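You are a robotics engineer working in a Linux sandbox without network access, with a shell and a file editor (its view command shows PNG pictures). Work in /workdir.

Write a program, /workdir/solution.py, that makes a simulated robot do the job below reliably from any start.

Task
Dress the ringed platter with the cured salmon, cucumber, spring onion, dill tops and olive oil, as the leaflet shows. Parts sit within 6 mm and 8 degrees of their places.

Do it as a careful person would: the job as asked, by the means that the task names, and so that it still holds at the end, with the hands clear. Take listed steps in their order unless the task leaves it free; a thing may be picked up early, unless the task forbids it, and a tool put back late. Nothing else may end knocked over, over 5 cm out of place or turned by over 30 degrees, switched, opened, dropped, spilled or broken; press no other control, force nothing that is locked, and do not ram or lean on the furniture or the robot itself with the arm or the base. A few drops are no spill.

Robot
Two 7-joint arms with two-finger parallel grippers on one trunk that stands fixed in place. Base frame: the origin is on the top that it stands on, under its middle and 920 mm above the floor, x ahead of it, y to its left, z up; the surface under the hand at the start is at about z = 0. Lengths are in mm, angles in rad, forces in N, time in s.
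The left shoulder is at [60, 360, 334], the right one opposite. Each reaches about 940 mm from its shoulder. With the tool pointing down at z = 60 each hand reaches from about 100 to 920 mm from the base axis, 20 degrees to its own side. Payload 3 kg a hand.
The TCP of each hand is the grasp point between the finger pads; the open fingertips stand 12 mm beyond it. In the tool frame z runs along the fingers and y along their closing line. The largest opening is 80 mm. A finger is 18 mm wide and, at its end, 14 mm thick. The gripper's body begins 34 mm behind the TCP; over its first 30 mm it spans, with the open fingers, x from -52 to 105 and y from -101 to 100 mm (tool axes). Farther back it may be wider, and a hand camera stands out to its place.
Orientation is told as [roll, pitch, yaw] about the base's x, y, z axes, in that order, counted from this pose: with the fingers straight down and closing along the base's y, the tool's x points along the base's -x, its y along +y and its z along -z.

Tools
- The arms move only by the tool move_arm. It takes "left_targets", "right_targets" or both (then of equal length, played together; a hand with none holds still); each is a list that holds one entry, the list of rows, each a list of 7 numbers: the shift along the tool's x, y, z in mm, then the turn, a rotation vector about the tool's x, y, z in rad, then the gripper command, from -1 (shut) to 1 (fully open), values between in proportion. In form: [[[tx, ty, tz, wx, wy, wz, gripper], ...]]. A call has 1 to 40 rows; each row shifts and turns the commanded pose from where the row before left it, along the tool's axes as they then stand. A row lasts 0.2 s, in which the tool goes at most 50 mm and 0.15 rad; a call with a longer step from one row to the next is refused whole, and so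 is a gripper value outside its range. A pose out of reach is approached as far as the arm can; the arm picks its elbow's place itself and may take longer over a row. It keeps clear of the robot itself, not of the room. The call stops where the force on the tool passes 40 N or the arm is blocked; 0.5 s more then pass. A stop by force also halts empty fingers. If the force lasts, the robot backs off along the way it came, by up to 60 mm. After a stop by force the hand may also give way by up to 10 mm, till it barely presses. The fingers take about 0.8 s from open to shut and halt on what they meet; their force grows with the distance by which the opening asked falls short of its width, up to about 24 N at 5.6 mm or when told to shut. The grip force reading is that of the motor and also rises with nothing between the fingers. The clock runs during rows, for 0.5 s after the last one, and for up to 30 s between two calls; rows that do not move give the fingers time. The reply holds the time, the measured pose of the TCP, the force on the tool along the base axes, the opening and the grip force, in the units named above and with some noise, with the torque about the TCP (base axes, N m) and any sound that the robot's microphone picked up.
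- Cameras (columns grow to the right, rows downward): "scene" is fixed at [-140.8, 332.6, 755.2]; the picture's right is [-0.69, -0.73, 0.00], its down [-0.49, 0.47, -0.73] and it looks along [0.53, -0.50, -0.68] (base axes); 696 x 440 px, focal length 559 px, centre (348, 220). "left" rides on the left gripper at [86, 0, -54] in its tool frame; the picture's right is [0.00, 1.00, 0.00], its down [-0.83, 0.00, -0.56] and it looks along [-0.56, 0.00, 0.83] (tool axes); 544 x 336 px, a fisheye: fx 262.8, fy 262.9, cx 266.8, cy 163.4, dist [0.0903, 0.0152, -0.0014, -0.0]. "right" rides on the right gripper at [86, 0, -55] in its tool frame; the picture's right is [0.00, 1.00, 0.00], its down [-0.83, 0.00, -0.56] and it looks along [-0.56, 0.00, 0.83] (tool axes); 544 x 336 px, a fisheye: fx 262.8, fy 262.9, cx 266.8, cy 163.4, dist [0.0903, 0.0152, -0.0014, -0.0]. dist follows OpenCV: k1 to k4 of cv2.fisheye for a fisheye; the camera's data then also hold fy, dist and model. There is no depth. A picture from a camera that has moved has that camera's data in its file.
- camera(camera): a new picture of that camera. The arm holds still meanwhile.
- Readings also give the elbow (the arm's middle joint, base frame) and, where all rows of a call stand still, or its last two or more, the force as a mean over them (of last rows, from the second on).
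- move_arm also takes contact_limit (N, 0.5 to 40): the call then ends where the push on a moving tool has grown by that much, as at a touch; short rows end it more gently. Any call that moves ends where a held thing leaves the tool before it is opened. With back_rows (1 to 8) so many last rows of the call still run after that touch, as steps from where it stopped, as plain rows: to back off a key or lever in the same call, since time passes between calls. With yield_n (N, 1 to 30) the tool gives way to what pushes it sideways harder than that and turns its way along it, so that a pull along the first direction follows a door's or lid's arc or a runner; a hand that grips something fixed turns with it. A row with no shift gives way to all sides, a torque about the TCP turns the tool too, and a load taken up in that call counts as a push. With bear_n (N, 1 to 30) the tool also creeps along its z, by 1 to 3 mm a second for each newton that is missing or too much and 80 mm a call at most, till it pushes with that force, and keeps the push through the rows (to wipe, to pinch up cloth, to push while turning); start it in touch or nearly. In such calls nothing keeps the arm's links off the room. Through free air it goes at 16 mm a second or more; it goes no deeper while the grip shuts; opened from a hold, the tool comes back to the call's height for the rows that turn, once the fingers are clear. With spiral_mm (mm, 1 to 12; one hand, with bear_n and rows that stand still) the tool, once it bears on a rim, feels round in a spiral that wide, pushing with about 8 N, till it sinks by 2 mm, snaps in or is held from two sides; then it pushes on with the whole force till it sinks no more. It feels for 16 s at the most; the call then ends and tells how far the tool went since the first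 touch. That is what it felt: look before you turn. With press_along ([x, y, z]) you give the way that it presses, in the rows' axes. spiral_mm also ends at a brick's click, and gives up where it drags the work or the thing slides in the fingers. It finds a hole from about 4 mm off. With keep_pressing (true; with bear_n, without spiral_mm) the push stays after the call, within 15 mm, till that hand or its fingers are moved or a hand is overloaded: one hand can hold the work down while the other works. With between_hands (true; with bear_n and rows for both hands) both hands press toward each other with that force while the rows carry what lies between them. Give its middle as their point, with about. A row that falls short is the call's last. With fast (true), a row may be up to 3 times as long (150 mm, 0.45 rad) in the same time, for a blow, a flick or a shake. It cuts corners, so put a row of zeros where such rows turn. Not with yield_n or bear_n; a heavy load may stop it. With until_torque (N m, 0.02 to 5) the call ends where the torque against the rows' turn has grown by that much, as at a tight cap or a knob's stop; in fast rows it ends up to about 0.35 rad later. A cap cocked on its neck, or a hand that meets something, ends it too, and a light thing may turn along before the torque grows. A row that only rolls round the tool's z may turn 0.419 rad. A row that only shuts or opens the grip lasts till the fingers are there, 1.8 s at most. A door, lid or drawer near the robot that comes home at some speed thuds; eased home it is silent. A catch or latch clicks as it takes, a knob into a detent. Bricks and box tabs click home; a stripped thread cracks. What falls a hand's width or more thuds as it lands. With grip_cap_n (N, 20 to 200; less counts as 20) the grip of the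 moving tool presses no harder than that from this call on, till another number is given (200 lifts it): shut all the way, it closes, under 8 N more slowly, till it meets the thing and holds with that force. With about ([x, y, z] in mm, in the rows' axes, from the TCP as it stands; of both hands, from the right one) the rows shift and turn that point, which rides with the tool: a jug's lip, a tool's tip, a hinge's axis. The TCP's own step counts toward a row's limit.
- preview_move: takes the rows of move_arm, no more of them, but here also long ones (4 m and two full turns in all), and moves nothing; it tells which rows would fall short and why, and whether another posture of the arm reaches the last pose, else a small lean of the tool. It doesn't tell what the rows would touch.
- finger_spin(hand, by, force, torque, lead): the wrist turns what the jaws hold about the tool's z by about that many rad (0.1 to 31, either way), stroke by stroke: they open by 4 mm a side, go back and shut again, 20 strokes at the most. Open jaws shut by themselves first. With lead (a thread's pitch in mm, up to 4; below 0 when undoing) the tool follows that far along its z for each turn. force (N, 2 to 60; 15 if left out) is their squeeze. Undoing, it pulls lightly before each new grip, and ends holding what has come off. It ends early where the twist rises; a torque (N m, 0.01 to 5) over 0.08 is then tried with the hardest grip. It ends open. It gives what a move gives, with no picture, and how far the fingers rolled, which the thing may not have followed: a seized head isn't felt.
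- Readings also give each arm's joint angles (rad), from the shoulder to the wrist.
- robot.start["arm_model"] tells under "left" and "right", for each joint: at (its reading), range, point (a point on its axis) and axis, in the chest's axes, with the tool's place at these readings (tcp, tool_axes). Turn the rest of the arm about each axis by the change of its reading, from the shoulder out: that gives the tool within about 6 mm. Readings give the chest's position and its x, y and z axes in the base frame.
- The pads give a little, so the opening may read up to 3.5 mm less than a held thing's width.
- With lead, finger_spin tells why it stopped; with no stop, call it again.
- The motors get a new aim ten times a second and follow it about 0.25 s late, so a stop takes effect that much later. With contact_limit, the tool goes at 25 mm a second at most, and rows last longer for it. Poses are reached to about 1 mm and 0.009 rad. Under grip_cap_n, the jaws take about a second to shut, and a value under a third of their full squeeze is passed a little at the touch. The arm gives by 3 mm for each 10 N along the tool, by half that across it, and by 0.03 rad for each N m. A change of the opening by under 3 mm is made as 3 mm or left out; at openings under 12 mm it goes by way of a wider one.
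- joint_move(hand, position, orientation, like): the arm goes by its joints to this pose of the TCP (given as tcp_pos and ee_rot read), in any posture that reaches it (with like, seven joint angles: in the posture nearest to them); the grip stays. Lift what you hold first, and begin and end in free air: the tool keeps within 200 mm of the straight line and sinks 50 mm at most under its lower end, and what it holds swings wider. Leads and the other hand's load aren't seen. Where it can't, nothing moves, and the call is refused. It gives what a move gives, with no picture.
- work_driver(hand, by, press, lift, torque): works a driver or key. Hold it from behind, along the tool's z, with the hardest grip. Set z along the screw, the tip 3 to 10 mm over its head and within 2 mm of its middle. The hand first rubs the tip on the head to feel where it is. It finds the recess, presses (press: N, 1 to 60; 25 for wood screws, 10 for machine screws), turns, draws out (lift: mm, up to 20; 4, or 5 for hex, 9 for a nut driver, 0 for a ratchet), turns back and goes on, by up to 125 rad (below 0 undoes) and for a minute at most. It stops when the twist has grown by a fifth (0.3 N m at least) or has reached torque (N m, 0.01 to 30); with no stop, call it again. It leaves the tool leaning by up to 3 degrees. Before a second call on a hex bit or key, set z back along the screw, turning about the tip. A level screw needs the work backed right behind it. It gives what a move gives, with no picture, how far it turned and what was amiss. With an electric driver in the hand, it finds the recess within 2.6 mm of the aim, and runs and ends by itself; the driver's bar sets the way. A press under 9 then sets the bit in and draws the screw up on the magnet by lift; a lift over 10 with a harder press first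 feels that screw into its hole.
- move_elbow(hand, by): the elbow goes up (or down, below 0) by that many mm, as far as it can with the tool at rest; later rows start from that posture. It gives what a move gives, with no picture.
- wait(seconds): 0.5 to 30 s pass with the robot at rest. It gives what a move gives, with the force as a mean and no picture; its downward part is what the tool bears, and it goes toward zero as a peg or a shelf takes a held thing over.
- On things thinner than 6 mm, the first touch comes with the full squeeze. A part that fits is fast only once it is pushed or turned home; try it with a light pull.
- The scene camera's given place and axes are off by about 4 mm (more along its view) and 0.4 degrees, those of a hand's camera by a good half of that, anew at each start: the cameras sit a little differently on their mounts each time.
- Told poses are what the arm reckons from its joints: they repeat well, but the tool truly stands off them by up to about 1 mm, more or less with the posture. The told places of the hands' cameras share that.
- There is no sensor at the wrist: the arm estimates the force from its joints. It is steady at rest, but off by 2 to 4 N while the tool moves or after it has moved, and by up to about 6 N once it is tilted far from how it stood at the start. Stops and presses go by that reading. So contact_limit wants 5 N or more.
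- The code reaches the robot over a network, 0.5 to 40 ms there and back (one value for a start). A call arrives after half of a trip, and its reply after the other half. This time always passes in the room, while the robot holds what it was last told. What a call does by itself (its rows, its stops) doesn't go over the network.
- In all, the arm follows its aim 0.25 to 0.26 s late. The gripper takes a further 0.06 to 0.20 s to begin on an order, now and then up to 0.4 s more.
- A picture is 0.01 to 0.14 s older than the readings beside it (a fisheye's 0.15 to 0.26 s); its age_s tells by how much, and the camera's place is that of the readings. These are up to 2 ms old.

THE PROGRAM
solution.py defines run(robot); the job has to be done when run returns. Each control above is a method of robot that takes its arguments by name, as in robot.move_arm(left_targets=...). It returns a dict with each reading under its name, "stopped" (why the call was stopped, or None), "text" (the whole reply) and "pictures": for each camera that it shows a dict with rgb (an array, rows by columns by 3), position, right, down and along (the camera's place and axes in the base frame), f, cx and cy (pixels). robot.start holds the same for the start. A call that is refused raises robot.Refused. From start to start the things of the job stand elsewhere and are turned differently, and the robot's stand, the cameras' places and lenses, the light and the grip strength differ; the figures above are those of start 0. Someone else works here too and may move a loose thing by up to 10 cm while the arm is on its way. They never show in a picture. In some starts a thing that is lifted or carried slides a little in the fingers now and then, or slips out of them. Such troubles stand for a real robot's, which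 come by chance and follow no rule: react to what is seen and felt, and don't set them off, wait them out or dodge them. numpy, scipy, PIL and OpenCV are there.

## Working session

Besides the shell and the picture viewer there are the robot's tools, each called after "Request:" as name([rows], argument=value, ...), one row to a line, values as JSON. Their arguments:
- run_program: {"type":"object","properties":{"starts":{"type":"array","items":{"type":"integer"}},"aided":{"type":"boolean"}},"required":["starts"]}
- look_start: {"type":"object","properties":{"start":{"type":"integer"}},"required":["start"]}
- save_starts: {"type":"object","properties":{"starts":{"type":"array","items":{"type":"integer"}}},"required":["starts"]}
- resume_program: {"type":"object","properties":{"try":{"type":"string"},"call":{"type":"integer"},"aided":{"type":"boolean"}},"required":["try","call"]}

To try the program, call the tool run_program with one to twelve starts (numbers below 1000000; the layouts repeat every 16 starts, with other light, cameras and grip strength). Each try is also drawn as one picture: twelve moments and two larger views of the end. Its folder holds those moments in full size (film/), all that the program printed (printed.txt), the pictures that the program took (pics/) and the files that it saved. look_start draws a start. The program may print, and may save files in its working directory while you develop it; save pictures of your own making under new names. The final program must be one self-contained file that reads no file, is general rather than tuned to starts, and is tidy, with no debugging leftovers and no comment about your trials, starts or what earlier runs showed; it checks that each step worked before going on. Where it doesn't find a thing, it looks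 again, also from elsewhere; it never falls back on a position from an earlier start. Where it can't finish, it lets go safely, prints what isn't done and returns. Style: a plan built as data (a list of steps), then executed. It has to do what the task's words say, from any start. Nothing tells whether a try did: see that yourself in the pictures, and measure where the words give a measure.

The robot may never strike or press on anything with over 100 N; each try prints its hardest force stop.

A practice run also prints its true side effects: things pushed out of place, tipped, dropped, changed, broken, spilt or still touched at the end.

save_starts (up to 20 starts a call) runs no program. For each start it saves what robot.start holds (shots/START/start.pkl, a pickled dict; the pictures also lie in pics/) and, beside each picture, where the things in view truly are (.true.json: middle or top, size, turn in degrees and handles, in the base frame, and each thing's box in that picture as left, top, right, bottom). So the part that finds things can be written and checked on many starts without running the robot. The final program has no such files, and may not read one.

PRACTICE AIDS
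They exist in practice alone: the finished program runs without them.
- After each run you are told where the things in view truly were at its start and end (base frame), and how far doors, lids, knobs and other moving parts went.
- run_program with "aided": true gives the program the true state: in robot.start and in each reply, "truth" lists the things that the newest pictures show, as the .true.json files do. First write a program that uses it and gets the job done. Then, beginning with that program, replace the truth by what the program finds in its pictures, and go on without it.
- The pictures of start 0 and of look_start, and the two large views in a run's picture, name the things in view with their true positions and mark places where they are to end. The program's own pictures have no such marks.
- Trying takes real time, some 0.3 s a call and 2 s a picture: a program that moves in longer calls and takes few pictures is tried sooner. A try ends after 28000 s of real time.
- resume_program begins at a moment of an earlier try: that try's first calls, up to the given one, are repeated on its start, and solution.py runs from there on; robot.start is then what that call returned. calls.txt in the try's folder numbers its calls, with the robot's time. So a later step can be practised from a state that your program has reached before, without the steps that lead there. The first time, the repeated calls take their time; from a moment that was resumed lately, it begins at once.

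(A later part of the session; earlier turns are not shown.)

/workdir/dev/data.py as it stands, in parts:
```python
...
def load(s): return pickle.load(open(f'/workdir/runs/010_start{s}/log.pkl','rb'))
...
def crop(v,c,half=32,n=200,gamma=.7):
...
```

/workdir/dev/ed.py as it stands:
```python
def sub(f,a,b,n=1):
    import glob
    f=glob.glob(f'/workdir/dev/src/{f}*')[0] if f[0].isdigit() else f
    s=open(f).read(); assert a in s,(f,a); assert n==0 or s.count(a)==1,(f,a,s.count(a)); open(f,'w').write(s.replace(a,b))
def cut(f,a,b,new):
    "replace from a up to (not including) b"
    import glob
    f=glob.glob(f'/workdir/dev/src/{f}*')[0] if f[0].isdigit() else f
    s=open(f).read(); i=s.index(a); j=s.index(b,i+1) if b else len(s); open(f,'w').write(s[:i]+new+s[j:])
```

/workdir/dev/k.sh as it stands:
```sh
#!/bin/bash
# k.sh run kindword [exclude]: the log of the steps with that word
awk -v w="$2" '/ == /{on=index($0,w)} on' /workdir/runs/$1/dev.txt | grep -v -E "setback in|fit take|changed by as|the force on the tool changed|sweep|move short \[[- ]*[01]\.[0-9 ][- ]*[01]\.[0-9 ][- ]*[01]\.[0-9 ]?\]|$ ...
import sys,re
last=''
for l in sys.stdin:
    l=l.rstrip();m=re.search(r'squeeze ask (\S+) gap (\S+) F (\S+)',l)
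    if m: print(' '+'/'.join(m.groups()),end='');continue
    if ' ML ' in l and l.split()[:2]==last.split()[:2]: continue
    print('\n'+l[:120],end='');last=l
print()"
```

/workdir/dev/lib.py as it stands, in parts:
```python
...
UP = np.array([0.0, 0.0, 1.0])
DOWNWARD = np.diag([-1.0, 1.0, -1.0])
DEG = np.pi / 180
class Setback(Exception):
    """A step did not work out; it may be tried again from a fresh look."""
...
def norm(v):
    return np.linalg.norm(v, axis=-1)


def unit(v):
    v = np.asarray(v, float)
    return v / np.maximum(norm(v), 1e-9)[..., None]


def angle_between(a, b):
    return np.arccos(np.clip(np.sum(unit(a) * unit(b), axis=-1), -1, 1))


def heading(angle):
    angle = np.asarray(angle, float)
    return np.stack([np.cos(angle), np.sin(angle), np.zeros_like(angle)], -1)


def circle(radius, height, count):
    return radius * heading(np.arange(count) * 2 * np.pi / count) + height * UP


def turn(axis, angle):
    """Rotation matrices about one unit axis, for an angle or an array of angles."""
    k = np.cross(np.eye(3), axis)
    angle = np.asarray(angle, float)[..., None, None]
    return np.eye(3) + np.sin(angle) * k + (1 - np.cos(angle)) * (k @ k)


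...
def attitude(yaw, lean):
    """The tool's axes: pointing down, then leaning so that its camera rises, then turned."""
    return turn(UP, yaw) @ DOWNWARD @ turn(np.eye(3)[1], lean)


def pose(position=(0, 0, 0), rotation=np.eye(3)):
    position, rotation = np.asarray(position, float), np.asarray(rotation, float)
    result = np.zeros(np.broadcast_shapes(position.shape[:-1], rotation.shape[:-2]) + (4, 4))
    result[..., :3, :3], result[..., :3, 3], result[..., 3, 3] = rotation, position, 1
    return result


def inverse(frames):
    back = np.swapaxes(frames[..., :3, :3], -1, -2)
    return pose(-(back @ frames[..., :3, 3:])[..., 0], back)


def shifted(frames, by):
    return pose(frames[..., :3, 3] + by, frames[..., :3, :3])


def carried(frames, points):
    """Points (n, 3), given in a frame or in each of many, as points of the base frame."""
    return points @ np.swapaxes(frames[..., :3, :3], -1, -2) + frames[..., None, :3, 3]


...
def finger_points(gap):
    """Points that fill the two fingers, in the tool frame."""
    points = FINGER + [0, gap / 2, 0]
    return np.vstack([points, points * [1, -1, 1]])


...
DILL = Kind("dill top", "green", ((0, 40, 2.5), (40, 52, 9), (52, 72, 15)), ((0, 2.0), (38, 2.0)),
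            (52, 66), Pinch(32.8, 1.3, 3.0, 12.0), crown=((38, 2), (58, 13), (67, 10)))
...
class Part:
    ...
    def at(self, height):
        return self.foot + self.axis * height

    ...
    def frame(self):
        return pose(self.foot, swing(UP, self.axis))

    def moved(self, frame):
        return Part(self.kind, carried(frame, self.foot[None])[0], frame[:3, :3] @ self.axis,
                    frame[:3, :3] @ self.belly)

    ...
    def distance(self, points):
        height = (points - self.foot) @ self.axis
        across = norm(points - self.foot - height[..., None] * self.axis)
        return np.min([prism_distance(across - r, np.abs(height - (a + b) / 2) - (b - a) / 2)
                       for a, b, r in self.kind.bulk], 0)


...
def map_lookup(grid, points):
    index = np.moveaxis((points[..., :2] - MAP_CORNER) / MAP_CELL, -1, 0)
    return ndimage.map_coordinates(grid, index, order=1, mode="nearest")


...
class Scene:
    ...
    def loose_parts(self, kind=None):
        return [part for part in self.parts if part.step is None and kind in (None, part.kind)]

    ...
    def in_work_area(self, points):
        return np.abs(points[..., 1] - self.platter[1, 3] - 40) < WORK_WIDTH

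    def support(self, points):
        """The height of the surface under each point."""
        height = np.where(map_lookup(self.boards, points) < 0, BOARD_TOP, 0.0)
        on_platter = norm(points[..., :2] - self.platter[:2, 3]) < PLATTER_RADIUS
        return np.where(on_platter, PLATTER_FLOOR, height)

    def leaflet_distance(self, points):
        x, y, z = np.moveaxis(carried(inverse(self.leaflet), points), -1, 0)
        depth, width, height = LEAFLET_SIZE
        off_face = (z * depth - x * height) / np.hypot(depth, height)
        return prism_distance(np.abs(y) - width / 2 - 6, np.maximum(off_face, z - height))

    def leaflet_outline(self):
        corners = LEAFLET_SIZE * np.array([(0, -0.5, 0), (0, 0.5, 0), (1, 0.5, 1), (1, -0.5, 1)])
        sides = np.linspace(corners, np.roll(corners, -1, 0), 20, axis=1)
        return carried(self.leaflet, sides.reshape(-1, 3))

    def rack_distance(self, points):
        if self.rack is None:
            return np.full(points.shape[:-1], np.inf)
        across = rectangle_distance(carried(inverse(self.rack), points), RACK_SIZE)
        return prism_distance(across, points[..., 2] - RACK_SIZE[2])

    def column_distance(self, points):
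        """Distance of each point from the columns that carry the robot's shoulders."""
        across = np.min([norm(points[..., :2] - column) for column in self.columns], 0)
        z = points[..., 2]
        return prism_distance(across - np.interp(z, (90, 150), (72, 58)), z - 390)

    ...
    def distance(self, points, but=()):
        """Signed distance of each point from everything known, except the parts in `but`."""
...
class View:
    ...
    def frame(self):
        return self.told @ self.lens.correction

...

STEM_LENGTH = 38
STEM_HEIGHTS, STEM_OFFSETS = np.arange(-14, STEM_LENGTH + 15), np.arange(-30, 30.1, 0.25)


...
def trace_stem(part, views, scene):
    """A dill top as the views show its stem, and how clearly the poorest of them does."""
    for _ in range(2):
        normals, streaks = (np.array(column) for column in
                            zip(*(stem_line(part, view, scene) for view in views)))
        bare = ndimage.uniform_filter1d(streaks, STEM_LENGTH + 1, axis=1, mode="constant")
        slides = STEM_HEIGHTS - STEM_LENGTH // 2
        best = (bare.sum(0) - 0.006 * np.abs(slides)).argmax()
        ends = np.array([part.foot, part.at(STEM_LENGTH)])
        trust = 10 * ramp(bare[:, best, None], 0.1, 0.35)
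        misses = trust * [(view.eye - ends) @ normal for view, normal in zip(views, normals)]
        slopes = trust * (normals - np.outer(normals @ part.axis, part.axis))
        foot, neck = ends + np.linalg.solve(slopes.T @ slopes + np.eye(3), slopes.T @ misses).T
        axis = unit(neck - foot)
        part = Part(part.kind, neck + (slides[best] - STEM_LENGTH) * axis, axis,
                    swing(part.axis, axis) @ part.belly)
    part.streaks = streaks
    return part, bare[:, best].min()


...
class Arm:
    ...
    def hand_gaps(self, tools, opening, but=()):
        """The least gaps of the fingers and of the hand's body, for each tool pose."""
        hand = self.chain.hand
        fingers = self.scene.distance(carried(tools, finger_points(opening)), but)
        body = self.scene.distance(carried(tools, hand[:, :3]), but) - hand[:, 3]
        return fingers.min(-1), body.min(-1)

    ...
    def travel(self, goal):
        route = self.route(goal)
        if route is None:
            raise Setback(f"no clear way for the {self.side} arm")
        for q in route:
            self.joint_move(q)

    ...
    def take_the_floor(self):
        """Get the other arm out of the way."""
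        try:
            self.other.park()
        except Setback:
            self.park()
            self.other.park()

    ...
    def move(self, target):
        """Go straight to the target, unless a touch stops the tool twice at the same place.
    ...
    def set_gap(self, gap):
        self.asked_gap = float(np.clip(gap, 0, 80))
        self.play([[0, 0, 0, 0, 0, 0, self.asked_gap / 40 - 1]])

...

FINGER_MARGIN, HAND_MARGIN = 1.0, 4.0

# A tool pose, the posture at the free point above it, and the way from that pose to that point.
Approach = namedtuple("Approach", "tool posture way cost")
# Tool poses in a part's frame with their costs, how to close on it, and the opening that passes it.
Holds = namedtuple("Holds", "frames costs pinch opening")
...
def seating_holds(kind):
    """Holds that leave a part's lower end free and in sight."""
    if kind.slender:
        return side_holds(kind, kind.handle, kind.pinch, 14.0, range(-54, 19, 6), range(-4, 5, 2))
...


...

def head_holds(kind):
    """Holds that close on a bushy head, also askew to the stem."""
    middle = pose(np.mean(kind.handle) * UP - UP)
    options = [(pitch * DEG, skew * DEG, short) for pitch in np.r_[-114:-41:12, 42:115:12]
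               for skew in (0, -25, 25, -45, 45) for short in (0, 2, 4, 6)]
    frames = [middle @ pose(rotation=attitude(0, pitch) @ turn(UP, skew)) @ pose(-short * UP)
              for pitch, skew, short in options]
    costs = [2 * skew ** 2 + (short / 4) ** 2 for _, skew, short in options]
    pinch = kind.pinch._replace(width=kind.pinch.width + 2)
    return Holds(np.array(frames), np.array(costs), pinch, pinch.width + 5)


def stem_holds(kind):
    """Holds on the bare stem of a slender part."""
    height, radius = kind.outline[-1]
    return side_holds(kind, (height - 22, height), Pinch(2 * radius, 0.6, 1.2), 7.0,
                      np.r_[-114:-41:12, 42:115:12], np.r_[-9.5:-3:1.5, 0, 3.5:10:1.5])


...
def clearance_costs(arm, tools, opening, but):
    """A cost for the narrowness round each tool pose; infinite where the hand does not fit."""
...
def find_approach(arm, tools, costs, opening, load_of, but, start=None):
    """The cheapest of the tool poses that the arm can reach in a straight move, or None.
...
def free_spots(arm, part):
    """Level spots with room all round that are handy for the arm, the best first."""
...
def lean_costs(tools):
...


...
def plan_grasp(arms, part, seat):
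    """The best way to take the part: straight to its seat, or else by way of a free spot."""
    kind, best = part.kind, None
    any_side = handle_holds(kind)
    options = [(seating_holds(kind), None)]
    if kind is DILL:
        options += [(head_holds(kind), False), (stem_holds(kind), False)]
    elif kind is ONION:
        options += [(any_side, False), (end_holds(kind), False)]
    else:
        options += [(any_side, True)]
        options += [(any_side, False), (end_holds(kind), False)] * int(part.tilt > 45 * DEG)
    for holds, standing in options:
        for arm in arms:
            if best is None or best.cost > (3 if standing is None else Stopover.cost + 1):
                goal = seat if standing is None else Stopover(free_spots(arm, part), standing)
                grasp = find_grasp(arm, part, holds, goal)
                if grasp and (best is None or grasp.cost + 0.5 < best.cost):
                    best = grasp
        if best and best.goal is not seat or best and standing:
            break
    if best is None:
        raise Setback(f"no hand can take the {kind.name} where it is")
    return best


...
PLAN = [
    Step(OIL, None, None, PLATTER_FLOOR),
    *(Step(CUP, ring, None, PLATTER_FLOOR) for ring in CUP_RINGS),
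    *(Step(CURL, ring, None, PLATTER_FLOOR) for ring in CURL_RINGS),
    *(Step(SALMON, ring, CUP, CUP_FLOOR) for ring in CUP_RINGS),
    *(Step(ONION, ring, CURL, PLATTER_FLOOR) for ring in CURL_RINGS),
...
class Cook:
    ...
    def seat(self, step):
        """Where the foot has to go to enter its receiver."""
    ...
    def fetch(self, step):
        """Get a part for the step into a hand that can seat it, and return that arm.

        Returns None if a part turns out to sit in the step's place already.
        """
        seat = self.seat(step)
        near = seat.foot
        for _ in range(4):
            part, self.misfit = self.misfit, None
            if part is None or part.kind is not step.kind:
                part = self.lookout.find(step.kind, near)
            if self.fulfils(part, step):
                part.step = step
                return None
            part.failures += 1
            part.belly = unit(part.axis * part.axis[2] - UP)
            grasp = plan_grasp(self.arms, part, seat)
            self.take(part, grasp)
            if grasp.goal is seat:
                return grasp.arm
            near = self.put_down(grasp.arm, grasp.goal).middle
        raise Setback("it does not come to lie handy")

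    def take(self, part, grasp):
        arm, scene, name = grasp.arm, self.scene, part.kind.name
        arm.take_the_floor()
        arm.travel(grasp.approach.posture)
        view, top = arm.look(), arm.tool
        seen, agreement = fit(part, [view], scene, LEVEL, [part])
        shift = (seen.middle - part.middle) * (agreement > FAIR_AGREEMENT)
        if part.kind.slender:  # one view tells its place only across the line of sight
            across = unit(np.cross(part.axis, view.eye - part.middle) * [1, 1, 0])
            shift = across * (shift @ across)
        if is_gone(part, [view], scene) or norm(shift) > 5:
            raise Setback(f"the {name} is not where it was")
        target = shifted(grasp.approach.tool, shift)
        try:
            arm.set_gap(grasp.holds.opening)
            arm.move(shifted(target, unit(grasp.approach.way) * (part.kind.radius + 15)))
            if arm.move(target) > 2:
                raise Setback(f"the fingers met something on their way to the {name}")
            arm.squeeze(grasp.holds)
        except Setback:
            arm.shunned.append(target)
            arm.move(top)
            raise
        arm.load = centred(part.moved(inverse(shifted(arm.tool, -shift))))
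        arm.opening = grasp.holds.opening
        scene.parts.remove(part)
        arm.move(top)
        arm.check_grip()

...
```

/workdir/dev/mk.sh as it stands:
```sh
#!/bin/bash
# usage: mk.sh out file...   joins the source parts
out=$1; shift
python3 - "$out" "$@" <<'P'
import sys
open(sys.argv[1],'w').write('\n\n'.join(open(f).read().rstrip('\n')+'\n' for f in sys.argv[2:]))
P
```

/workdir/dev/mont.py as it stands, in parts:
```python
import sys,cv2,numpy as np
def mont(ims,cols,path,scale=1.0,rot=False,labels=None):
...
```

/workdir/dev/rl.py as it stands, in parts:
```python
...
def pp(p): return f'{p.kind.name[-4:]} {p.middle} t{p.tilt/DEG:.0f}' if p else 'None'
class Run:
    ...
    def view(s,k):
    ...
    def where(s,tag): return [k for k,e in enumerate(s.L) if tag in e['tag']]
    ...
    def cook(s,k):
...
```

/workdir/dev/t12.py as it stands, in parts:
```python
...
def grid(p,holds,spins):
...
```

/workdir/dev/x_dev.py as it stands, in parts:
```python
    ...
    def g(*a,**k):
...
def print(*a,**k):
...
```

```bash
cd /workdir/dev; export OMP_NUM_THREADS=1; ./mk.sh lib.py src/*.py; ./k.sh 034_start68 dill | tail -22 | cut -c1-130; ./k.sh 034_start77 dill | tail -8| cut -c1-130; cat sim.py | head -50; cat t24.py
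```

```text
v218 inspect top [629.7 135.6 7.8] t78 | err [-0.3 -0.4 1.8] T78
v218 P ring 5: no hand can take the dill top where it is
v218 == the dill top on ring 5
v221 inspect top [629.6 135.5 8. ] t78 | err [-0.4 -0.5 2. ] T78
v221 P ring 5: no hand can take the dill top where it is
v221 == the dill top on ring 5
v224 inspect top [629.4 135.6 7.7] t78 | err [-0.6 -0.4 1.7] T78
v224 P ring 5: no hand can take the dill top where it is
v224 == the dill top on ring 5
v227 inspect top [629.3 135.6 8.3] t78 | err [-0.7 -0.4 2.3] T78
v227 P ring 5: no hand can take the dill top where it is
v227 == the dill top on ring 5
v230 inspect top [629.7 135.6 7.8] t78 | err [-0.3 -0.4 1.8] T78
v230 P ring 5: no hand can take the dill top where it is
v230 == the dill top on ring 5
v233 inspect top [629.8 135.5 7.6] t77 | err [-0.2 -0.5 1.6] T78
v233 P ring 5: no hand can take the dill top where it is
v233 == the dill top on ring 5
v236 inspect top [629.6 135.8 7.8] t78 | err [-0.4 -0.2 1.8] T78
v236 P ring 5: no hand can take the dill top where it is
v239 PRINT Not done: the dill top on ring 5
v239 PRINT 239 views 2732 s
v223 == the dill top on ring 5
v226 inspect top [595.6 86.5 10.3] t77 | err [-0.4 0.5 4.3] T78
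v226 P ring 5: no hand can take the dill top where it is
v226 == the dill top on ring 5
v229 inspect top [595.4 86.6 9.4] t78 | err [-0.6 0.6 3.4] T78
v229 P ring 5: no hand can take the dill top where it is
v232 PRINT Not done: the dill top on ring 5
v232 PRINT 232 views 2680 s
"kinematic stand-in that runs the whole plan on a mapped scene, without pictures"
import sys,time,pickle,os,glob,lib
from lib import *
np.set_printoptions(precision=1,suppress=True,linewidth=200)
class Fake:
    class Refused(Exception): pass
    def __init__(s,n):
        s.start=pickle.load(open(f'/workdir/shots/{n%16}/start.pkl','rb'));s.d=dict(s.start,stopped=None);s.way=0;s.n=0
        s.C={k:Chain(s.start['arm_model'][k],np.array([0,0,334.])) for k in ('left','right')}
    def put(s,h,q):
        t=s.C[h].tool_pose(q);s.d.update({h+'_tcp_pos':t[:3,3],h+'_ee_rot':Rotation.from_matrix(t[:3,:3]@DOWNWARD).as_euler('xyz'),h+'_joint angles':q});return s.d
    def joint_move(s,hand,position,orientation,like):
        s.n+=1;s.way+=np.abs(np.array(like)-s.d[hand+'_joint angles']).max();return s.put(hand,np.array(like))
    def move_arm(s,contact_limit=None,**k):
        (key,(rows,)),=k.items();h=key.split('_')[0];c=s.C[h];q=np.array(s.d[h+'_joint angles']);t=c.tool_pose(q)
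        for r in rows:
            t=t@pose(r[:3],rotation_matrix(r[3:6]))
            def err(q): d=inverse(t)@c.tool_pose(q);return np.r_[d[:3,3]/1000,rotation_vector(d[:3,:3])]
            for _ in range(2): e=err(q);J=np.array([err(q+1e-5*x)-e for x in np.eye(7)]).T/1e-5;q=q-np.linalg.pinv(J,1e-3)@e
            if c.leeway(q)<0: s.note('joint limit')
        s.d[h+'_finger_gap']=40*(r[6]+1);return s.put(h,q)
    def wait(s,seconds): return s.d
def scene_for(n):
    if os.path.exists(f'/tmp/scene{n}.pkl'):
        d=vars(pickle.load(open(f'/tmp/scene{n}.pkl','rb')));K={k.name:k for k in (OIL,CUP,CURL,SALMON,ONION,DILL)}
        d['parts']=[Part(K[p.kind.name],p.foot,p.axis) for p in d['parts']];d['unknown']=0;return d
def one(n):
    out=[f'== {n}'];rb=Fake(n);rb.note=out.append;lib.print=lambda s:out.append(s) if s not in out[-3:] and 'to be seen' not in s and 'Not done' not in s else 0
    def survey(s): vars(s.scene).update(scene_for(n))
    def inspect(s,p): s.views_of(p.middle,175,32*DEG,[()]*3);p.inspected=True;return p
    class V:
        def __init__(s,a): s.eye=(a.tool@a.mount)[:3,3]
    Lookout.survey,Lookout.inspect,Lookout.sweep=survey,inspect,lambda s:0
    Arm.look=lambda s:V(s);Arm.has_grip=lambda s:True;Arm.squeeze=lambda s,h:s.set_gap(h.pinch.width)
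    lib.fit=lambda g,*a,**k:(g,1);lib.is_gone=lambda *a:False;lib.register=lambda *a:np.zeros(3)
    def verify(s,p,step,*a): p.step=step
    Cook.verify=verify;lib.measure_seated=lambda *a:True
    if not hasattr(Cook,'pw'): Cook.pw,Cook.co=Cook.post_watcher,Cook.attempt
    W=[];T=[]
    def pw(s,arm,d,point,*a):
        r=s.pw(arm,d,point,*a);e=V(arm.other).eye-point;W.append(f"{norm(e):.0f}/{angle_between(e,UP)/DEG:.0f}/{angle_between(e*[1,1,0],(V(arm).eye-point)*[1,1,0])/DEG:.0f}");return r
    def co(s,step): t=time.time();k=rb.n;s.co(step);T.append(f'{time.time()-t:.0f}s{rb.n-k}')
    Cook.post_watcher,Cook.attempt=pw,co
    if not hasattr(lib,'pg'): lib.pg=lib.plan_grasp
    def pg(arms,p,seat):
        g=lib.pg(arms,p,seat)
        if g.goal is not seat: out.append(f'  stopover {p.kind.name} {p.middle} {p.axis} {g.arm.side} {g.cost:.1f} w{g.holds.pinch.width}')
        return g
    lib.plan_grasp=pg;lib.ATTEMPTS=2
    for f in EXTRAS: f(locals())
import sys
from rl import *
ims=[];labs=[]
for w in sys.argv[1:]:
    if '_' in w: r=Run(w);continue
    k=int(w);e=r.L[k];v=r.view(k);sc=r.scene(k);err=register(v,sc)
    H=[s for s,a in e['arms'].items() if a['load']]
    if H: a=e['arms'][H[0]];p=cooked(a['load']).moved(a['tool'])
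    else: p=sc.parts[-1]
    im,to=crop(v,p.at(28),48,200)
    a,b=to(np.array([p.foot,p.at(72)]));
    for s in np.linspace(0,1,10): cv2.circle(im,tuple((a+s*(b-a)).round().astype(int).tolist()),1,(255,0,255),-1)
    ims.append(im);labs.append(w)
mont(ims,6,'../v/a.png',labels=labs)
```

```bash
cd /workdir/dev; export OMP_NUM_THREADS=1; ls /tmp/scene*.pkl | wc -l; cat > t31.py <<'E'
from rl import *
import lib,time
for name,k in (('034_start68',223),('034_start77',225)):
    r=Run(name);c=r.cook(k);sc=c.scene
    p=sc.loose_parts(DILL)[0];print(name,pp(p),p.axis,'leaflet',sc.leaflet[:3,3],sc.leaflet[:3,0],'dist head',sc.leaflet_distance(p.at(58)[None]),'foot',sc.leaflet_distance(p.foot[None]),'supp',sc.support(np.array([p.foot,p.at(58)])),'board',map_lookup(sc.boards,np.array([p.foot,p.at(58)])),'rack',sc.rack_distance(np.array([p.foot,p.at(30),p.at(58)])),sc.plates)
    p.belly=unit(p.axis*p.axis[2]-UP)
    for arm in c.arms:
        print(arm.side,free_spots(arm,p))
        for nm,holds in (('seat',seating_holds(DILL)),('head',head_holds(DILL)),('stem',stem_holds(DILL))):
            level=unit(np.cross(UP,p.axis));frame=pose(p.foot,np.c_[np.cross(level,p.axis),level,p.axis])
            tools=(frame@pose(rotation=turn(UP,np.r_[-60:61:5,120:241:5]*DEG))@holds.frames[:,None]).reshape(-1,4,4)
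            tools=tools[angle_between(tools[:,:3,2],-UP)<66*DEG]
            cc=clearance_costs(arm,tools,holds.opening,[p]);f,b=arm.hand_gaps(tools,holds.opening,[p])
            ap=find_approach(arm,tools,cc+lean_costs(tools),holds.opening,lambda t:p.moved(inverse(t)),[p])
            print(' ',nm,len(tools),(f>1).sum(),(b>4).sum(),np.isfinite(cc).sum(),ap and ap.cost)
    im=[crop(r.view(j),p.middle,120,300)[0] for j in (k-2,k-1,k)]
    mont(im,3,f'../v/{name}.png')
E
PYTHONPATH=.:$PYTHONPATH python3 t31.py; cd ../v; python3 -c "
import cv2,numpy as np
cv2.imwrite('a.png',np.vstack([cv2.imread('034_start68.png'),cv2.imread('034_start77.png')]))"
```

```text
10
034_start68  top [629.6 135.5   8. ] t78 [-0.9 -0.4  0.2] leaflet [ 567. -138.    0.] [1. 0. 0.] dist head [48.5] foot [72.2] supp [0. 0.] board [106.8 130.5] rack [144.6 118.   93.1] [(array([300.2, 307.8]), np.float64(107.5427868783588), 28.0)]
right [[ 240.   66.    8.]
 [ 339. -330.    8.]
 [ 483. -240.    0.]]
  seat 4849 0 0 0 None
  head 6920 62 71 3 None
  stem 17215 215 0 0 None
left [[510. 318.   8.]
 [240.  66.   8.]
 [582. 318.   8.]]
  seat 4849 0 0 0 None
  head 6920 62 71 3 None
  stem 17215 215 0 0 None
034_start77  top [595.6  86.5   9.2] t77 [1.  0.2 0.2] leaflet [ 558.  -163.5    0. ] [ 1. -0.  0.] dist head [38.7] foot [28.1] supp [0. 0.] board [176.5 166.8] rack [44.  72.8 99.7] [(array([301.7, 308.1]), np.float64(107.47454864902224), 28.0)]
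right [[ 240.   66.    8.]
 [ 465. -384.    0.]
 [ 330. -348.    8.]]
  seat 5213 0 0 0 None
  head 6920 20 24 0 None
  stem 17215 4 4 0 None
left [[510. 318.   8.]
 [240.  66.   8.]
 [582. 318.   8.]]
  seat 5213 0 0 0 None
  head 6920 20 24 0 None
  stem 17215 4 4 0 None
```

View /workdir/v/a.png

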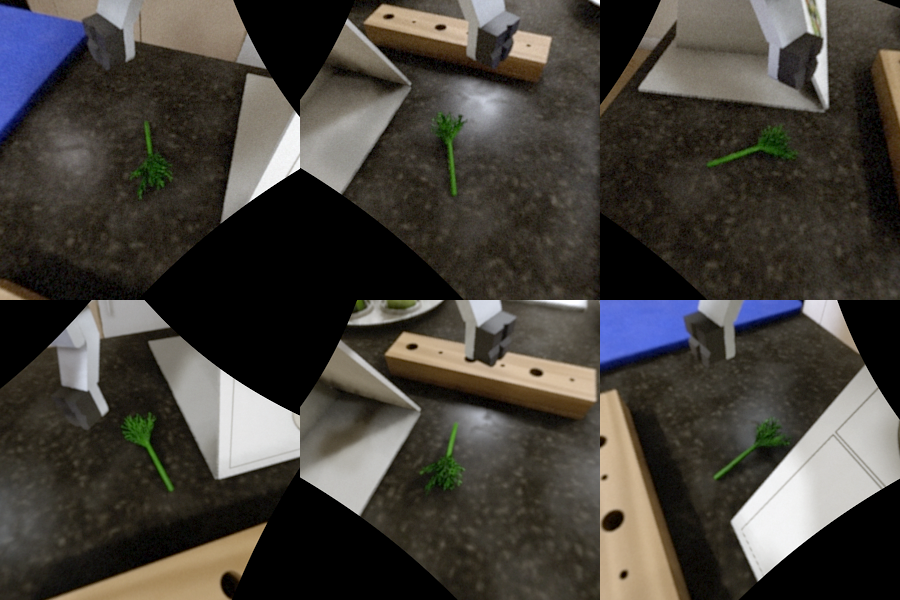

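```bash
cd /workdir/dev; export OMP_NUM_THREADS=1; cat > t31.py <<'E'
from rl import *
import lib,time,json
for name,k in (('034_start68',223),('034_start77',225)):
    r=Run(name);c=r.cook(k);sc=c.scene
    p=sc.loose_parts(DILL)[0];print(name,[pp(q) for q in sc.loose_parts()],sc.unknown)
    print([sc.distance((p.at(58)+h*UP)[None],[p]) for h in (0,20,50,100,150)])
    print([ (t['centre'],t['yaw']) for e in r.L[:24] for t in e['truth'] if 'dill' in t['name'] and t['centre'][0]>560][:2])
    holds=head_holds(DILL);arm=c.arms[1]
    level=unit(np.cross(UP,p.axis));frame=pose(p.foot,np.c_[np.cross(level,p.axis),level,p.axis])
    tools=(frame@pose(rotation=turn(UP,np.r_[-60:61:5,120:241:5]*DEG))@holds.frames[:,None]).reshape(-1,4,4)
    tools=tools[angle_between(tools[:,:3,2],-UP)<66*DEG]
    P=carried(tools,finger_points(holds.opening));print((P[...,2].min(-1)>1).sum(),(sc.leaflet_distance(P).min(-1)>7).sum())
    H=carried(tools,arm.chain.hand[:,:3]);print(((H[...,2]-arm.chain.hand[:,3]).min(-1)>4).sum(),[((sc.leaflet_distance(H)-arm.chain.hand[:,3]).min(-1)>m).sum() for m in (10,4,0,-6)])
E
PYTHONPATH=.:$PYTHONPATH python3 t31.py; grep -n "def find_leaflet" -A42 src/50_counter.py
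```

```text
034_start68 [' top [629.6 135.5   8. ] t78'] 0.0
[array([12.5]), array([32.5]), array([42.5]), array([44.2]), array([54.1])]
[([630.0, 136.0, 6.0], -85.0), ([630.0, 136.0, 6.0], -85.0)]
206 3488
2462 [np.int64(1493), np.int64(1793), np.int64(2037), np.int64(2340)]
034_start77 [' top [595.6  86.5   9.2] t77'] 0.0
[array([14.]), array([32.7]), array([32.7]), array([32.9]), array([40.7])]
[([596.0, 86.0, 6.0], 79.0), ([612.0, 193.0, 6.0], 138.0)]
424 1488
2566 [np.int64(908), np.int64(1152), np.int64(1316), np.int64(1610)]
113:def find_leaflet(views, platter):
114-    """The frame at the middle of the leaflet's lower edge, or None."""
115-    cells = map_points(3)
116-    pale = (coloured(views, cells, "pale") > 0.6) & (cells[..., 0] > platter[0] + 110)
117-    pale &= np.abs(cells[..., 1] - platter[1]) < 330
118-    pale = ndimage.binary_opening(pale, np.ones((5, 25)))
119-    columns = np.flatnonzero(pale.any(0))
120-    edge = cells[pale.argmax(0)[columns], columns]
121-    normals = heading(np.arange(-30, 30.1, 0.5) * DEG)
122-    depths = normals @ edge.T
123-    if len(edge) < 80:
124-        return None
125-    on_line = np.abs(depths - np.median(depths, 1)[:, None]) < 2.5
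126-    best = np.argmax(ndimage.gaussian_filter1d(on_line.mean(1), 1.5))
127-    if on_line[best].sum() < 70:
128-        return None
129-    ends = edge[np.abs(depths[best] - np.median(depths[best])) < 9][[0, -1]]
130-    return pose(ends.mean(0) * [1, 1, 0], swing(np.eye(3)[0], normals[best] + [0, 1e-5, 0]))
131-
132-
133-def find_rack(views, scene):
134-    """The frame of the wooden rack, or None."""
135-    cells = map_points(RACK_SIZE[2])
136-    wood = coloured(views, cells, "wood").astype(np.float32)
137-    window = np.stack(np.mgrid[-42:43, -42:43], -1) * MAP_CELL
138-    best = (0.55, None)
139-    for bearing in np.arange(0, 180, 1.5) * DEG:
140-        off = rectangle_distance(window @ turn(UP, bearing)[:2, :2], RACK_SIZE)
141-        inside, around = ramp(off, 1.5, -1.5), between(off, 0, 15, 1.5)
142-        score = cv2.filter2D(wood, -1, inside / inside.sum() - around / around.sum())
143-        score *= scene.in_work_area(cells)
144-        if score.max() > best[0]:
145-            place = cells[np.unravel_index(score.argmax(), score.shape)] * [1, 1, 0]
146-            best = (score.max(), pose(place, turn(UP, bearing)))
147-    return best[1]
148-
149-
150-def map_surfaces(views, scene):
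151-    """Enter other plates, the cutting boards and the bare counter in the scene."""
152-    scene.plates = [(middle[:2], radius, PLATE_TOP) for middle, radius in find_discs(views)
153-                    if norm(middle - scene.platter[:3, 3]) > PLATTER_RADIUS]
154-    cells = map_points(BOARD_TOP)
155-    free = (scene.leaflet_distance(cells) > 12) & (scene.column_distance(cells) > 45)
```

```bash
cd /workdir/dev; export OMP_NUM_THREADS=1; cat > /tmp/e.py <<'E'
from ed import *
cut('70','def head_holds','def stem_holds','''def head_holds(part):
    """Holds that close level on the bushy head of a lying part, also askew to its stem."""
    kind = part.kind
    middle = pose(np.mean(kind.handle) * UP - UP)
    options = [(side * part.tilt, skew * DEG, lean * DEG, short) for side in (-1, 1)
               for skew in (0, -20, 20, -35, 35, -45, 45, -55, 55) for lean in range(-48, 49, 12)
               for short in (0, 2, 4, 6)]
    frames = [middle @ pose(rotation=attitude(0, pitch) @ DOWNWARD @ attitude(skew, lean))
              @ pose(-short * UP) for pitch, skew, lean, short in options]
    costs = [2 * skew ** 2 + 3 * skew ** 8 + (short / 4) ** 2 for _, skew, _, short in options]
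    pinch = kind.pinch._replace(width=kind.pinch.width + 2)
    return Holds(np.array(frames), np.array(costs), pinch, pinch.width + 5)


''')
sub('70','head_holds(kind), False','head_holds(part), False')
cut('52','\n\nSTEM_LENGTH = 38',None,'')
E
cp src/52_fit.py /workdir/dev/old_trace.py; PYTHONPATH=. python3 /tmp/e.py; tail -3 src/52_fit.py; ./mk.sh lib.py src/*.py; cat > t31.py <<'E'
from rl import *
import lib,time,json
def desc(g,p):
    t=g.approach.tool;l=p.moved(inverse(t));h=carried(inverse(p.frame),t[None,:3,3])[0]
    return f"{g.arm.side} {type(g.goal).__name__}{getattr(g.goal,'standing','')} cost {g.cost:.1f} lean {angle_between(t[:3,2],-UP)/DEG*np.sign(t[2,0]):.0f} skew {np.arcsin(l.axis[1])/DEG:.0f} h {h[2]:.0f} off {norm(h[:2]):.0f} w {g.holds.pinch.width}"
if __name__=='__main__':
  rng=np.random.default_rng(0)
  for name,k in (('034_start68',223),('034_start77',225)):
    r=Run(name);c=r.cook(k);sc=c.scene
    p=sc.loose_parts(DILL)[0];p.belly=unit(p.axis*p.axis[2]-UP);f=p.foot.copy()
    for dy in (0,-8,-16):
        p.foot=f+[0,dy,0];t=time.time()
        try: print(dy,desc(plan_grasp(c.arms,p,c.seat(PLAN[-1])),p),round(time.time()-t))
        except Setback as e: print(dy,e)
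E
PYTHONPATH=.:$PYTHONPATH python3 t31.py
```

```text
        shared += size * np.minimum(drawn, seen).sum(1)
        joint += size * np.maximum(drawn, seen).sum(1)
    return shared / joint
0 left StopoverFalse cost 11.5 lean -28 skew -44 h 57 off 6 w 34.8 1
-8 left StopoverFalse cost 13.8 lean -28 skew -53 h 58 off 6 w 34.8 2
-16 no hand can take the dill top where it is
0 left StopoverFalse cost 13.6 lean -21 skew 53 h 59 off 6 w 34.8 2
-8 no hand can take the dill top where it is
-16 no hand can take the dill top where it is
```

```bash
cd /workdir/runs; grep -H -B1 "plan .*Stopover" 03[0-4]*/dev.txt | grep -v '^--' | sed -E 's/ +/ /g; s/\/dev.txt[-:] ?[0-9]+ v[0-9]+//; s/\| err.*//' | paste - - | sed -E 's/\t[0-9]+_start[0-9]+ plan//; s/inspect//; s/_start/\//' | cut -c1-130
```

```text
030/13  top [597.3 87. 11.2] t77  right StopoverFalse cost 12.3 lean 43 axis 107 h 57 off 6 w 34.8
030/16  top [ 500.7 -137.3 9.5] t77  right StopoverFalse cost 7.3 lean -1 axis -73 h 58 off 2 w 34.8
032/16  top [ 500.7 -137.3 9.8] t78  right StopoverFalse cost 7.3 lean -0 axis -77 h 59 off 4 w 34.8
033/48  roll [ 184.5 -335.1 13.2] t90  left StopoverFalse cost 10.4 lean 50 axis 140 h 14 off 15 w 31
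033/48  top [ 500.3 -137.3 9.5] t78  right StopoverFalse cost 6.0 lean -0 axis -77 h 58 off 2 w 34.8
033/48  top [ 493. -326.5 9.4] t77  right StopoverFalse cost 5.6 lean -1 axis -78 h 58 off 2 w 34.8
033/48  top [ 493.5 -325.7 8.9] t77  right StopoverFalse cost 5.8 lean -1 axis -78 h 58 off 2 w 34.8
033/50  roll [ 413.2 -227.5 13.2] t90  left StopoverTrue cost 9.8 lean 42 axis -48 h 23 off 4 w 27.5
033/50  top [503.2 -18.7 9.1] t77  right StopoverFalse cost 7.4 lean -1 axis -73 h 58 off 2 w 34.8
033/50  top [ 505.7 -150.3 8.8] t78  right StopoverFalse cost 7.6 lean 0 axis -73 h 58 off 2 w 34.8
033/50  top [ 504.6 -147.8 9.1] t78  right StopoverFalse cost 7.2 lean -0 axis -73 h 58 off 2 w 34.8
033/50  top [621.4 188. 9.5] t78  left StopoverFalse cost 7.2 lean -0 axis 73 h 58 off 2 w 34.8
033/52  roll [ 182.3 -402.9 15. ] t0  right StopoverTrue cost 8.3 lean -24 axis -24 h 18 off 4 w 27.5
033/52  top [517.2 -59.4 9.6] t78  right StopoverFalse cost 7.0 lean -13 axis -90 h 58 off 2 w 34.8
033/52  top [443.2 192.8 9.3] t78  right StopoverFalse cost 6.4 lean 0 axis 77 h 58 off 0 w 34.8
033/52  top [630.4 135. 9.3] t77  left StopoverFalse cost 9.8 lean -24 axis -90 h 58 off 6 w 34.8
033/54  top [ 524.6 -269.1 9.2] t78  right StopoverFalse cost 9.2 lean 19 axis 90 h 58 off 4 w 34.8
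033/55  roll [ 425.3 -297.5 13.2] t90  right StopoverTrue cost 10.8 lean 36 axis -54 h 23 off 4 w 27.5
033/55  top [434.2 159.6 8.9] t78  right StopoverFalse cost 7.2 lean 0 axis 73 h 58 off 2 w 34.8
033/55  top [432. 160.9 9. ] t78  right StopoverFalse cost 6.9 lean 0 axis 73 h 58 off 2 w 34.8
033/55  top [429.4 162.5 9. ] t78  right StopoverFalse cost 6.9 lean 0 axis -73 h 58 off 2 w 34.8
033/56  top [ 501.9 -184.7 9.9] t78  right StopoverFalse cost 7.0 lean -0 axis -73 h 58 off 2 w 34.8
033/56  top [ 500.6 -183.2 10. ] t77  right StopoverFalse cost 7.1 lean -1 axis -73 h 58 off 2 w 34.8
033/56  top [512.9 -95.9 9.5] t78  right StopoverFalse cost 6.0 lean 0 axis -77 h 58 off 2 w 34.8
033/57  roll [ 276.5 -538.2 13.2] t90  right StopoverTrue cost 10.1 lean 42 axis -48 h 23 off 4 w 27.5
033/57  top [463.2 67.7 21.4] t111  right StopoverFalse cost 6.5 lean 9 axis -102 h 57 off 4 w 34.8
033/57  top [464.5 75.8 22.1] t114  right StopoverFalse cost 6.6 lean 0 axis 114 h 57 off 2 w 34.8
033/59  roll [ 350.1 -541.6 13.2] t90  right StopoverTrue cost 9.8 lean 42 axis -48 h 23 off 4 w 27.5
033/59  top [439.1 -59.8 9.2] t77  right StopoverFalse cost 6.8 lean -1 axis -73 h 58 off 2 w 34.8
033/59  top [424.1 44.5 9.2] t78  right StopoverFalse cost 5.8 lean -0 axis 77 h 58 off 2 w 34.8
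033/60  top [ 514.6 -126.9 8.8] t78  right StopoverFalse cost 7.3 lean -0 axis -73 h 58 off 2 w 34.8
033/63  top [592.1 116.9 9.8] t77  right StopoverFalse cost 8.9 lean -16 axis -90 h 58 off 4 w 34.8
033/63  top [ 383.2 -131.9 38.5] t63  right StopoverFalse cost 7.3 lean 3 axis 64 h 60 off 4 w 34.8
033/63  top [ 383.3 -132.7 37.1] t72  right StopoverFalse cost 11.7 lean -23 axis -90 h 36 off 8 w 4.0
034/66  roll [ 413.1 -228.3 13.2] t90  left StopoverTrue cost 9.8 lean 42 axis -48 h 23 off 4 w 27.5
034/66  top [503.5 -19.9 8.3] t78  right StopoverFalse cost 7.6 lean 0 axis -73 h 58 off 2 w 34.8
034/66  top [ 505.8 -150.4 8.6] t78  right StopoverFalse cost 7.2 lean -0 axis -73 h 58 off 2 w 34.8
034/68  roll [ 181.8 -403.2 15. ] t0  right StopoverTrue cost 7.8 lean -24 axis -24 h 20 off 4 w 27.5
034/68  top [516.5 -58.5 8.6] t78  right StopoverFalse cost 7.0 lean 0 axis -77 h 58 off 2 w 34.8
034/68  top [442.5 192.7 9.8] t78  right StopoverFalse cost 6.2 lean 0 axis 77 h 58 off 0 w 34.8
034/71  roll [ 425.3 -297.5 13.2] t90  right StopoverTrue cost 10.9 lean 36 axis -54 h 23 off 4 w 27.5
034/73  roll [ 277.1 -538.6 13.2] t90  right StopoverTrue cost 10.1 lean 42 axis -48 h 23 off 4 w 27.5
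034/73  top [464.1 67.8 21. ] t110  right StopoverFalse cost 6.5 lean 8 axis -102 h 57 off 4 w 34.8
034/75  roll [ 349.4 -542. 13.2] t90  right StopoverTrue cost 9.8 lean 42 axis -48 h 23 off 4 w 27.5
034/75  top [439. -60.5 9.1] t76  right StopoverFalse cost 6.9 lean -2 axis -73 h 58 off 2 w 34.8
034/75  top [424.3 43.9 8.8] t78  right StopoverFalse cost 5.9 lean 0 axis 77 h 58 off 2 w 34.8
034/75  top [571.8 16.2 8.6] t78  left StopoverFalse cost 7.5 lean -0 axis 73 h 58 off 2 w 34.8
034/76  top [ 514.6 -126.1 9.5] t77  right StopoverFalse cost 6.9 lean -1 axis -73 h 58 off 2 w 34.8
034/79  top [592.4 116.5 9.3] t77  left StopoverFalse cost 9.3 lean -20 axis -90 h 58 off 4 w 34.8
```

```bash
cd /workdir/dev; export OMP_NUM_THREADS=1; cat > /tmp/e.py <<'E'
from ed import *
sub('70','''    """The best way to take the part: straight to its seat, or else by way of a free spot."""''','''    """The best way to take the part, straight to its seat or by way of a free spot, or None."""''')
cut('70','''    if best is None:
        raise Setback(f"no hand can take''',None,'''    return best


def plan_nudge(arm, part):
    """How the fingertips push a part out of a narrow place: their approach and the push, or None."""
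    scene = arm.scene
    middle = part.at((0.65 if part.kind is DILL else 0.5) * part.kind.height)
    balls, bearings = part.balls(), np.arange(0, 360, 15) * DEG
    pushes = NUDGE * heading(bearings)
    swept = balls[:, :3] + np.linspace(0.2, 1, 5)[:, None, None, None] * pushes[:, None]
    swept[..., 2] = np.maximum(swept[..., 2], scene.support(balls[:, :3]) + balls[:, 3] + 2)
    free = (scene.distance(swept, [part]) - balls[:, 3]).min((0, 2)) > 1
    rooms = [np.minimum(scene.distance(points + 90 * UP, [part]), scene.column_distance(points) / 2)
             + scene.distance(points + 40 * UP, [part]) for points in (middle[None], middle + pushes)]
    gains = np.where(free & scene.in_work_area(middle + pushes), rooms[1] - rooms[0], 0)
    k, flip, lean, back = (grid.ravel() for grid in np.meshgrid(
        np.flatnonzero(gains > 8), (0, np.pi), np.arange(-45, 46, 15) * DEG, np.arange(16, 56, 4)))
    tools = pose(middle - heading(bearings[k]) * back[:, None], attitude(bearings[k] + flip, lean))
    fingers = carried(tools, finger_points(NUDGE_GAP))
    tools[:, 2, 3] += 2.5 - (fingers[..., 2] - scene.support(fingers)).min(-1)
    costs = lean_costs(tools) + back / 20 - gains[k] / 10 + 5 * (unit(pushes[k]) @ part.axis) ** 2
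    costs += clearance_costs(arm, tools, NUDGE_GAP, ())
    for share in (0.35, 0.7, 1):
        costs += clearance_costs(arm, shifted(tools, share * pushes[k]), NUDGE_GAP, [part]) / 3
    approach = find_approach(arm, tools, costs, NUDGE_GAP, lambda tool: None, ())
    return approach and (approach, NUDGE * unit((middle - approach.tool[:3, 3]) * [1, 1, 0]))
''')
sub('70','''FINGER_MARGIN, HAND_MARGIN = 1.0, 4.0
''','''FINGER_MARGIN, HAND_MARGIN = 1.0, 4.0
NUDGE, NUDGE_GAP = 55.0, 12.0  # how far a part is pushed into the open, and the opening for that
AWKWARD_COST = 11.0
''')
sub('85','''            grasp = plan_grasp(self.arms, part, seat)
''','''            grasp = plan_grasp(self.arms, part, seat)
            awkward = grasp is None or part.kind.slender and grasp.cost > AWKWARD_COST
            if awkward and self.nudge(part):
                near = part.middle
                continue
            part.failures += 1
            if grasp is None:
                raise Setback(f"no hand can take the {part.kind.name} where it is")
''')
sub('85','''            part.failures += 1
            part.belly''','''            part.belly''')
sub('85','''    def take(self, part, grasp):''','''    def nudge(self, part):
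        """Push the part into the open, and tell whether a hand could."""
        for arm in sorted(self.arms, key=lambda arm: norm(arm.chain.shoulder - part.middle)):
            if planned := plan_nudge(arm, part):
                approach, push = planned
                arm.take_the_floor()
                arm.travel(approach.posture)
                arm.set_gap(NUDGE_GAP)
                if arm.move(approach.tool) < 2:
                    arm.move(shifted(approach.tool, push))
                    part.foot = part.foot + 0.85 * push
                    arm.move(shifted(approach.tool, 0.85 * push))
                arm.move(shifted(arm.tool, approach.way))
                arm.set_gap(80)
                return True
        return False

    def take(self, part, grasp):''')
E
PYTHONPATH=. python3 /tmp/e.py; ./mk.sh lib.py src/*.py; cat > t32.py <<'E'
from t31 import *
for name,k in (('034_start68',223),('034_start77',225)):
    r=Run(name);c=r.cook(k);sc=c.scene
    p=sc.loose_parts(DILL)[0];p.belly=unit(p.axis*p.axis[2]-UP);f=p.foot.copy()
    for dy in (0,-8,-16,-24):
        p.foot=f+[0,dy,0];t=time.time()
        for arm in c.arms:
            n=plan_nudge(arm,p)
            print(dy,arm.side,n and (n[0].tool[:3,3],n[0].tool[:3,2],round(n[0].cost,1),n[1]),round(time.time()-t,1))
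E
PYTHONPATH=.:$PYTHONPATH python3 t32.py
```

```text
0 right None 0.3
0 left None 0.6
-8 right None 0.3
-8 left None 0.6
-16 right None 0.3
-16 left None 0.6
-24 right None 0.3
-24 left None 0.5
0 right None 0.2
0 left None 0.4
-8 right None 0.2
-8 left None 0.4
-16 right None 0.2
-16 left None 0.4
-24 right None 0.2
-24 left None 0.3
```

```bash
cd /workdir/dev; export OMP_NUM_THREADS=1; sed -e 's/^    approach = find_approach(arm, tools, costs, NUDGE_GAP/    print(free*1,gains,np.isfinite(clearance_costs(arm, tools, NUDGE_GAP, ())).sum(),np.isfinite(costs).sum(),[(bearings[k[i]]\/DEG,flip[i],lean[i]\/DEG,back[i]) for i in np.argsort(costs)[:3]])\n&/' -i lib.py; PYTHONPATH=.:$PYTHONPATH python3 t32.py | sed 's/np.float64//g; s/np.int64//g' | sed -n '1p;17p'
```

```text
[1 1 1 1 1 1 1 1 1 1 1 1 1 1 1 0 0 0 0 0 0 0 0 1] [ -0.   17.4  30.6  42.   50.8  56.3  56.3  56.3  53.3  47.7  40.3  31.3  21.1  -1.2 -26.8   0.    0.    0.    0.    0.    0.    0.    0.  -28.5] 0 0 [((14.999999999999998), (0.0), (-45.0), (16)), ((14.999999999999998), (0.0), (-45.0), (20)), ((14.999999999999998), (0.0), (-45.0), (24))]
[1 1 1 1 1 1 1 1 1 1 0 0 0 0 0 0 0 0 0 0 0 0 0 1] [  1.2  29.6  48.5  59.7  68.3  73.6  75.5  75.4  73.4  69.6   0.    0.    0.    0.    0.    0.    0.    0.    0.    0.    0.    0.    0.  -27.3] 0 0 [((14.999999999999998), (0.0), (-45.0), (16)), ((14.999999999999998), (0.0), (-45.0), (20)), ((14.999999999999998), (0.0), (-45.0), (24))]
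```

```bash
cd /workdir/dev; export OMP_NUM_THREADS=1; cat > /tmp/e.py <<'E'
from ed import *
cut('70','''def plan_nudge(arm, part):''',None,'''def ways_out(part, scene):
    """The bearings along which a part can slide into more room, and how much it gains."""
    def room(points):
        overhead = np.minimum(scene.distance(points + 90 * UP), scene.column_distance(points) / 2)
        return overhead + scene.distance(points + 40 * UP, [part])

    bearings, balls = np.arange(0, 360, 15) * DEG, part.balls()
    swept = balls[:, :3] + np.linspace(10, NUDGE, 5)[:, None, None, None] * heading(bearings[:, None])
    swept[..., 2] = np.maximum(swept[..., 2], scene.support(balls[:, :3]) + balls[:, 3] + 2)
    ends = part.middle + NUDGE * heading(bearings)
    gains = room(ends) - room(part.middle[None])
    free = (scene.distance(swept, [part]) - balls[:, 3]).min((0, 2)) > 1
    good = free & scene.in_work_area(ends) & (gains > 8)
    return bearings[good], gains[good]


def plan_nudge(arm, part):
    """How the shut fingers push a part out of a narrow place: approach and push, or None."""
    bearings, gains = ways_out(part, arm.scene)
    k, flip, lean, back, share = (grid.ravel() for grid in np.meshgrid(
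        np.arange(len(gains)), (0, np.pi), np.arange(-45, 46, 15) * DEG, np.arange(15, 50, 3),
        (0.3, 0.6) if part.kind.slender else 0.5))
    ways = heading(bearings[k])
    tools = pose(part.at(part.kind.height * share[:, None]) - ways * back[:, None],
                 attitude(bearings[k] + flip, lean))
    fingers = carried(tools, finger_points(NUDGE_GAP))
    tools[:, 2, 3] += 2.5 - (fingers[..., 2] - arm.scene.support(fingers)).min(-1)
    costs = lean_costs(tools) + back / 20 - gains[k] / 10 + 5 * (ways @ part.axis) ** 2 - 5 * share
    costs += clearance_costs(arm, tools, NUDGE_GAP, ())
    for length in np.linspace(20, NUDGE, 3):
        costs += clearance_costs(arm, shifted(tools, length * ways), NUDGE_GAP, [part]) / 3
    approach = find_approach(arm, tools, costs, NUDGE_GAP, lambda tool: None, ())
    return approach and (approach, NUDGE * ways[norm((tools - approach.tool)[:, :3, 3]).argmin()])
''')
sub('70','55.0, 12.0','55.0, 2.0')
E
PYTHONPATH=. python3 /tmp/e.py; ./mk.sh lib.py src/*.py; PYTHONPATH=.:$PYTHONPATH python3 t32.py | sed 's/array//g; s/np.float64//'
```

```text
0 right None 0.8
0 left None 1.5
-8 right None 0.7
-8 left None 1.4
-16 right None 0.7
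-16 left None 1.4
-24 right None 0.6
-24 left None 1.3
0 right None 0.5
0 left None 1.0
-8 right None 0.5
-8 left None 1.0
-16 right None 0.5
-16 left None 1.0
-24 right None 0.3
-24 left None 0.7
```

```bash
cd /workdir/dev; export OMP_NUM_THREADS=1; sed -e 's/^    approach = find_approach(arm, tools, costs, NUDGE_GAP/    f,b=arm.hand_gaps(tools,2.,());print(len(f),(f>1).sum(),(b>4).sum(),((f>1)\&(b>4)).sum(),np.isfinite(clearance_costs(arm, tools, NUDGE_GAP, ())).sum(),np.isfinite(costs).sum(),tools[np.argmin(costs)][:3].T)\n&/' -i lib.py; PYTHONPATH=.:$PYTHONPATH python3 t32.py | head -12
```

```text
4032 970 2 0 0 0 [[ -0.7  -0.2  -0.7]
 [ -0.3   1.    0. ]
 [  0.7   0.2  -0.7]
 [627.9 137.5  17.3]]
0 right None 1.2
4032 970 2 0 0 0 [[ -0.7  -0.2  -0.7]
 [ -0.3   1.    0. ]
 [  0.7   0.2  -0.7]
 [627.9 137.5  17.3]]
0 left None 2.4
4032 638 0 0 0 0 [[ -0.7  -0.2  -0.7]
 [ -0.3   1.    0. ]
```

```bash
cd /workdir/dev; export OMP_NUM_THREADS=1; ./mk.sh lib.py src/*.py; cat > t33.py <<'E'
from rl import *
import os
for d in sorted(glob.glob('/workdir/runs/034*')):
    if not os.path.exists(d+'/log.pkl'): continue
    L,sc,_=pickle.load(open(d+'/log.pkl','rb'))
    T=[t for e in L for t in e['truth'] if 'leaf' in t['name']]
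    print(d[-2:],sc['leaflet'][:2,3],sc['leaflet'][1,0]/DEG,sc['platter'][:2,3],sc['leaflet'][:2,3]-sc['platter'][:2,3],T[:1])
E
PYTHONPATH=.:$PYTHONPATH python3 t33.py | cut -c1-220; cat > t34.py <<'E'
from rl import *
ims=[]
for name,k in (('034_start68',223),('034_start77',225)):
    r=Run(name);sc=r.scene(k)
    for j in (k-2,k-1,k):
        o=sc.leaflet_outline();c=carried(sc.leaflet,np.array([[40,210,20.]]))[0]
        im,to=crop(r.view(j),c,110,300)
        for p in to(o[norm(o-c)<170]): cv2.circle(im,tuple(p.round().astype(int).tolist()),2,(255,0,255),-1)
        ims.append(im)
mont(ims,3,'../v/a.png')
E
PYTHONPATH=.:$PYTHONPATH python3 t34.py
```

```text
65 [ 570.  -142.5] 1.000522014333465 [ 350.1 -120.2] [219.9 -22.3] []
66 [567.  -88.5] 1.000522014333465 [350.2 -70.8] [216.8 -17.7] []
67 [ 547.5 -136.5] -1.9990216079375247 [ 345.7 -124.9] [201.8 -11.6] []
68 [ 567. -138.] 0.000572957818827031 [ 349.4 -120. ] [217.6 -18. ] []
69 [ 573.  -157.5] 1.000522014333465 [ 349.8 -120. ] [223.2 -37.5] []
73 [ 574.5 -246. ] 0.5005665679157018 [ 350.2 -220.2] [224.3 -25.8] []
75 [ 576.  -244.5] 0.5005665679157018 [ 350.5 -219.6] [225.5 -24.9] []
76 [ 570. -138.] 0.000572957818827031 [ 350.2 -119.8] [219.8 -18.2] []
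77 [ 558.  -163.5] -0.9993764477730944 [ 350.4 -119.9] [207.6 -43.6] []
79 [ 571.5 -139.5] 0.000572957818827031 [ 350.  -120.3] [221.5 -19.2] []
```

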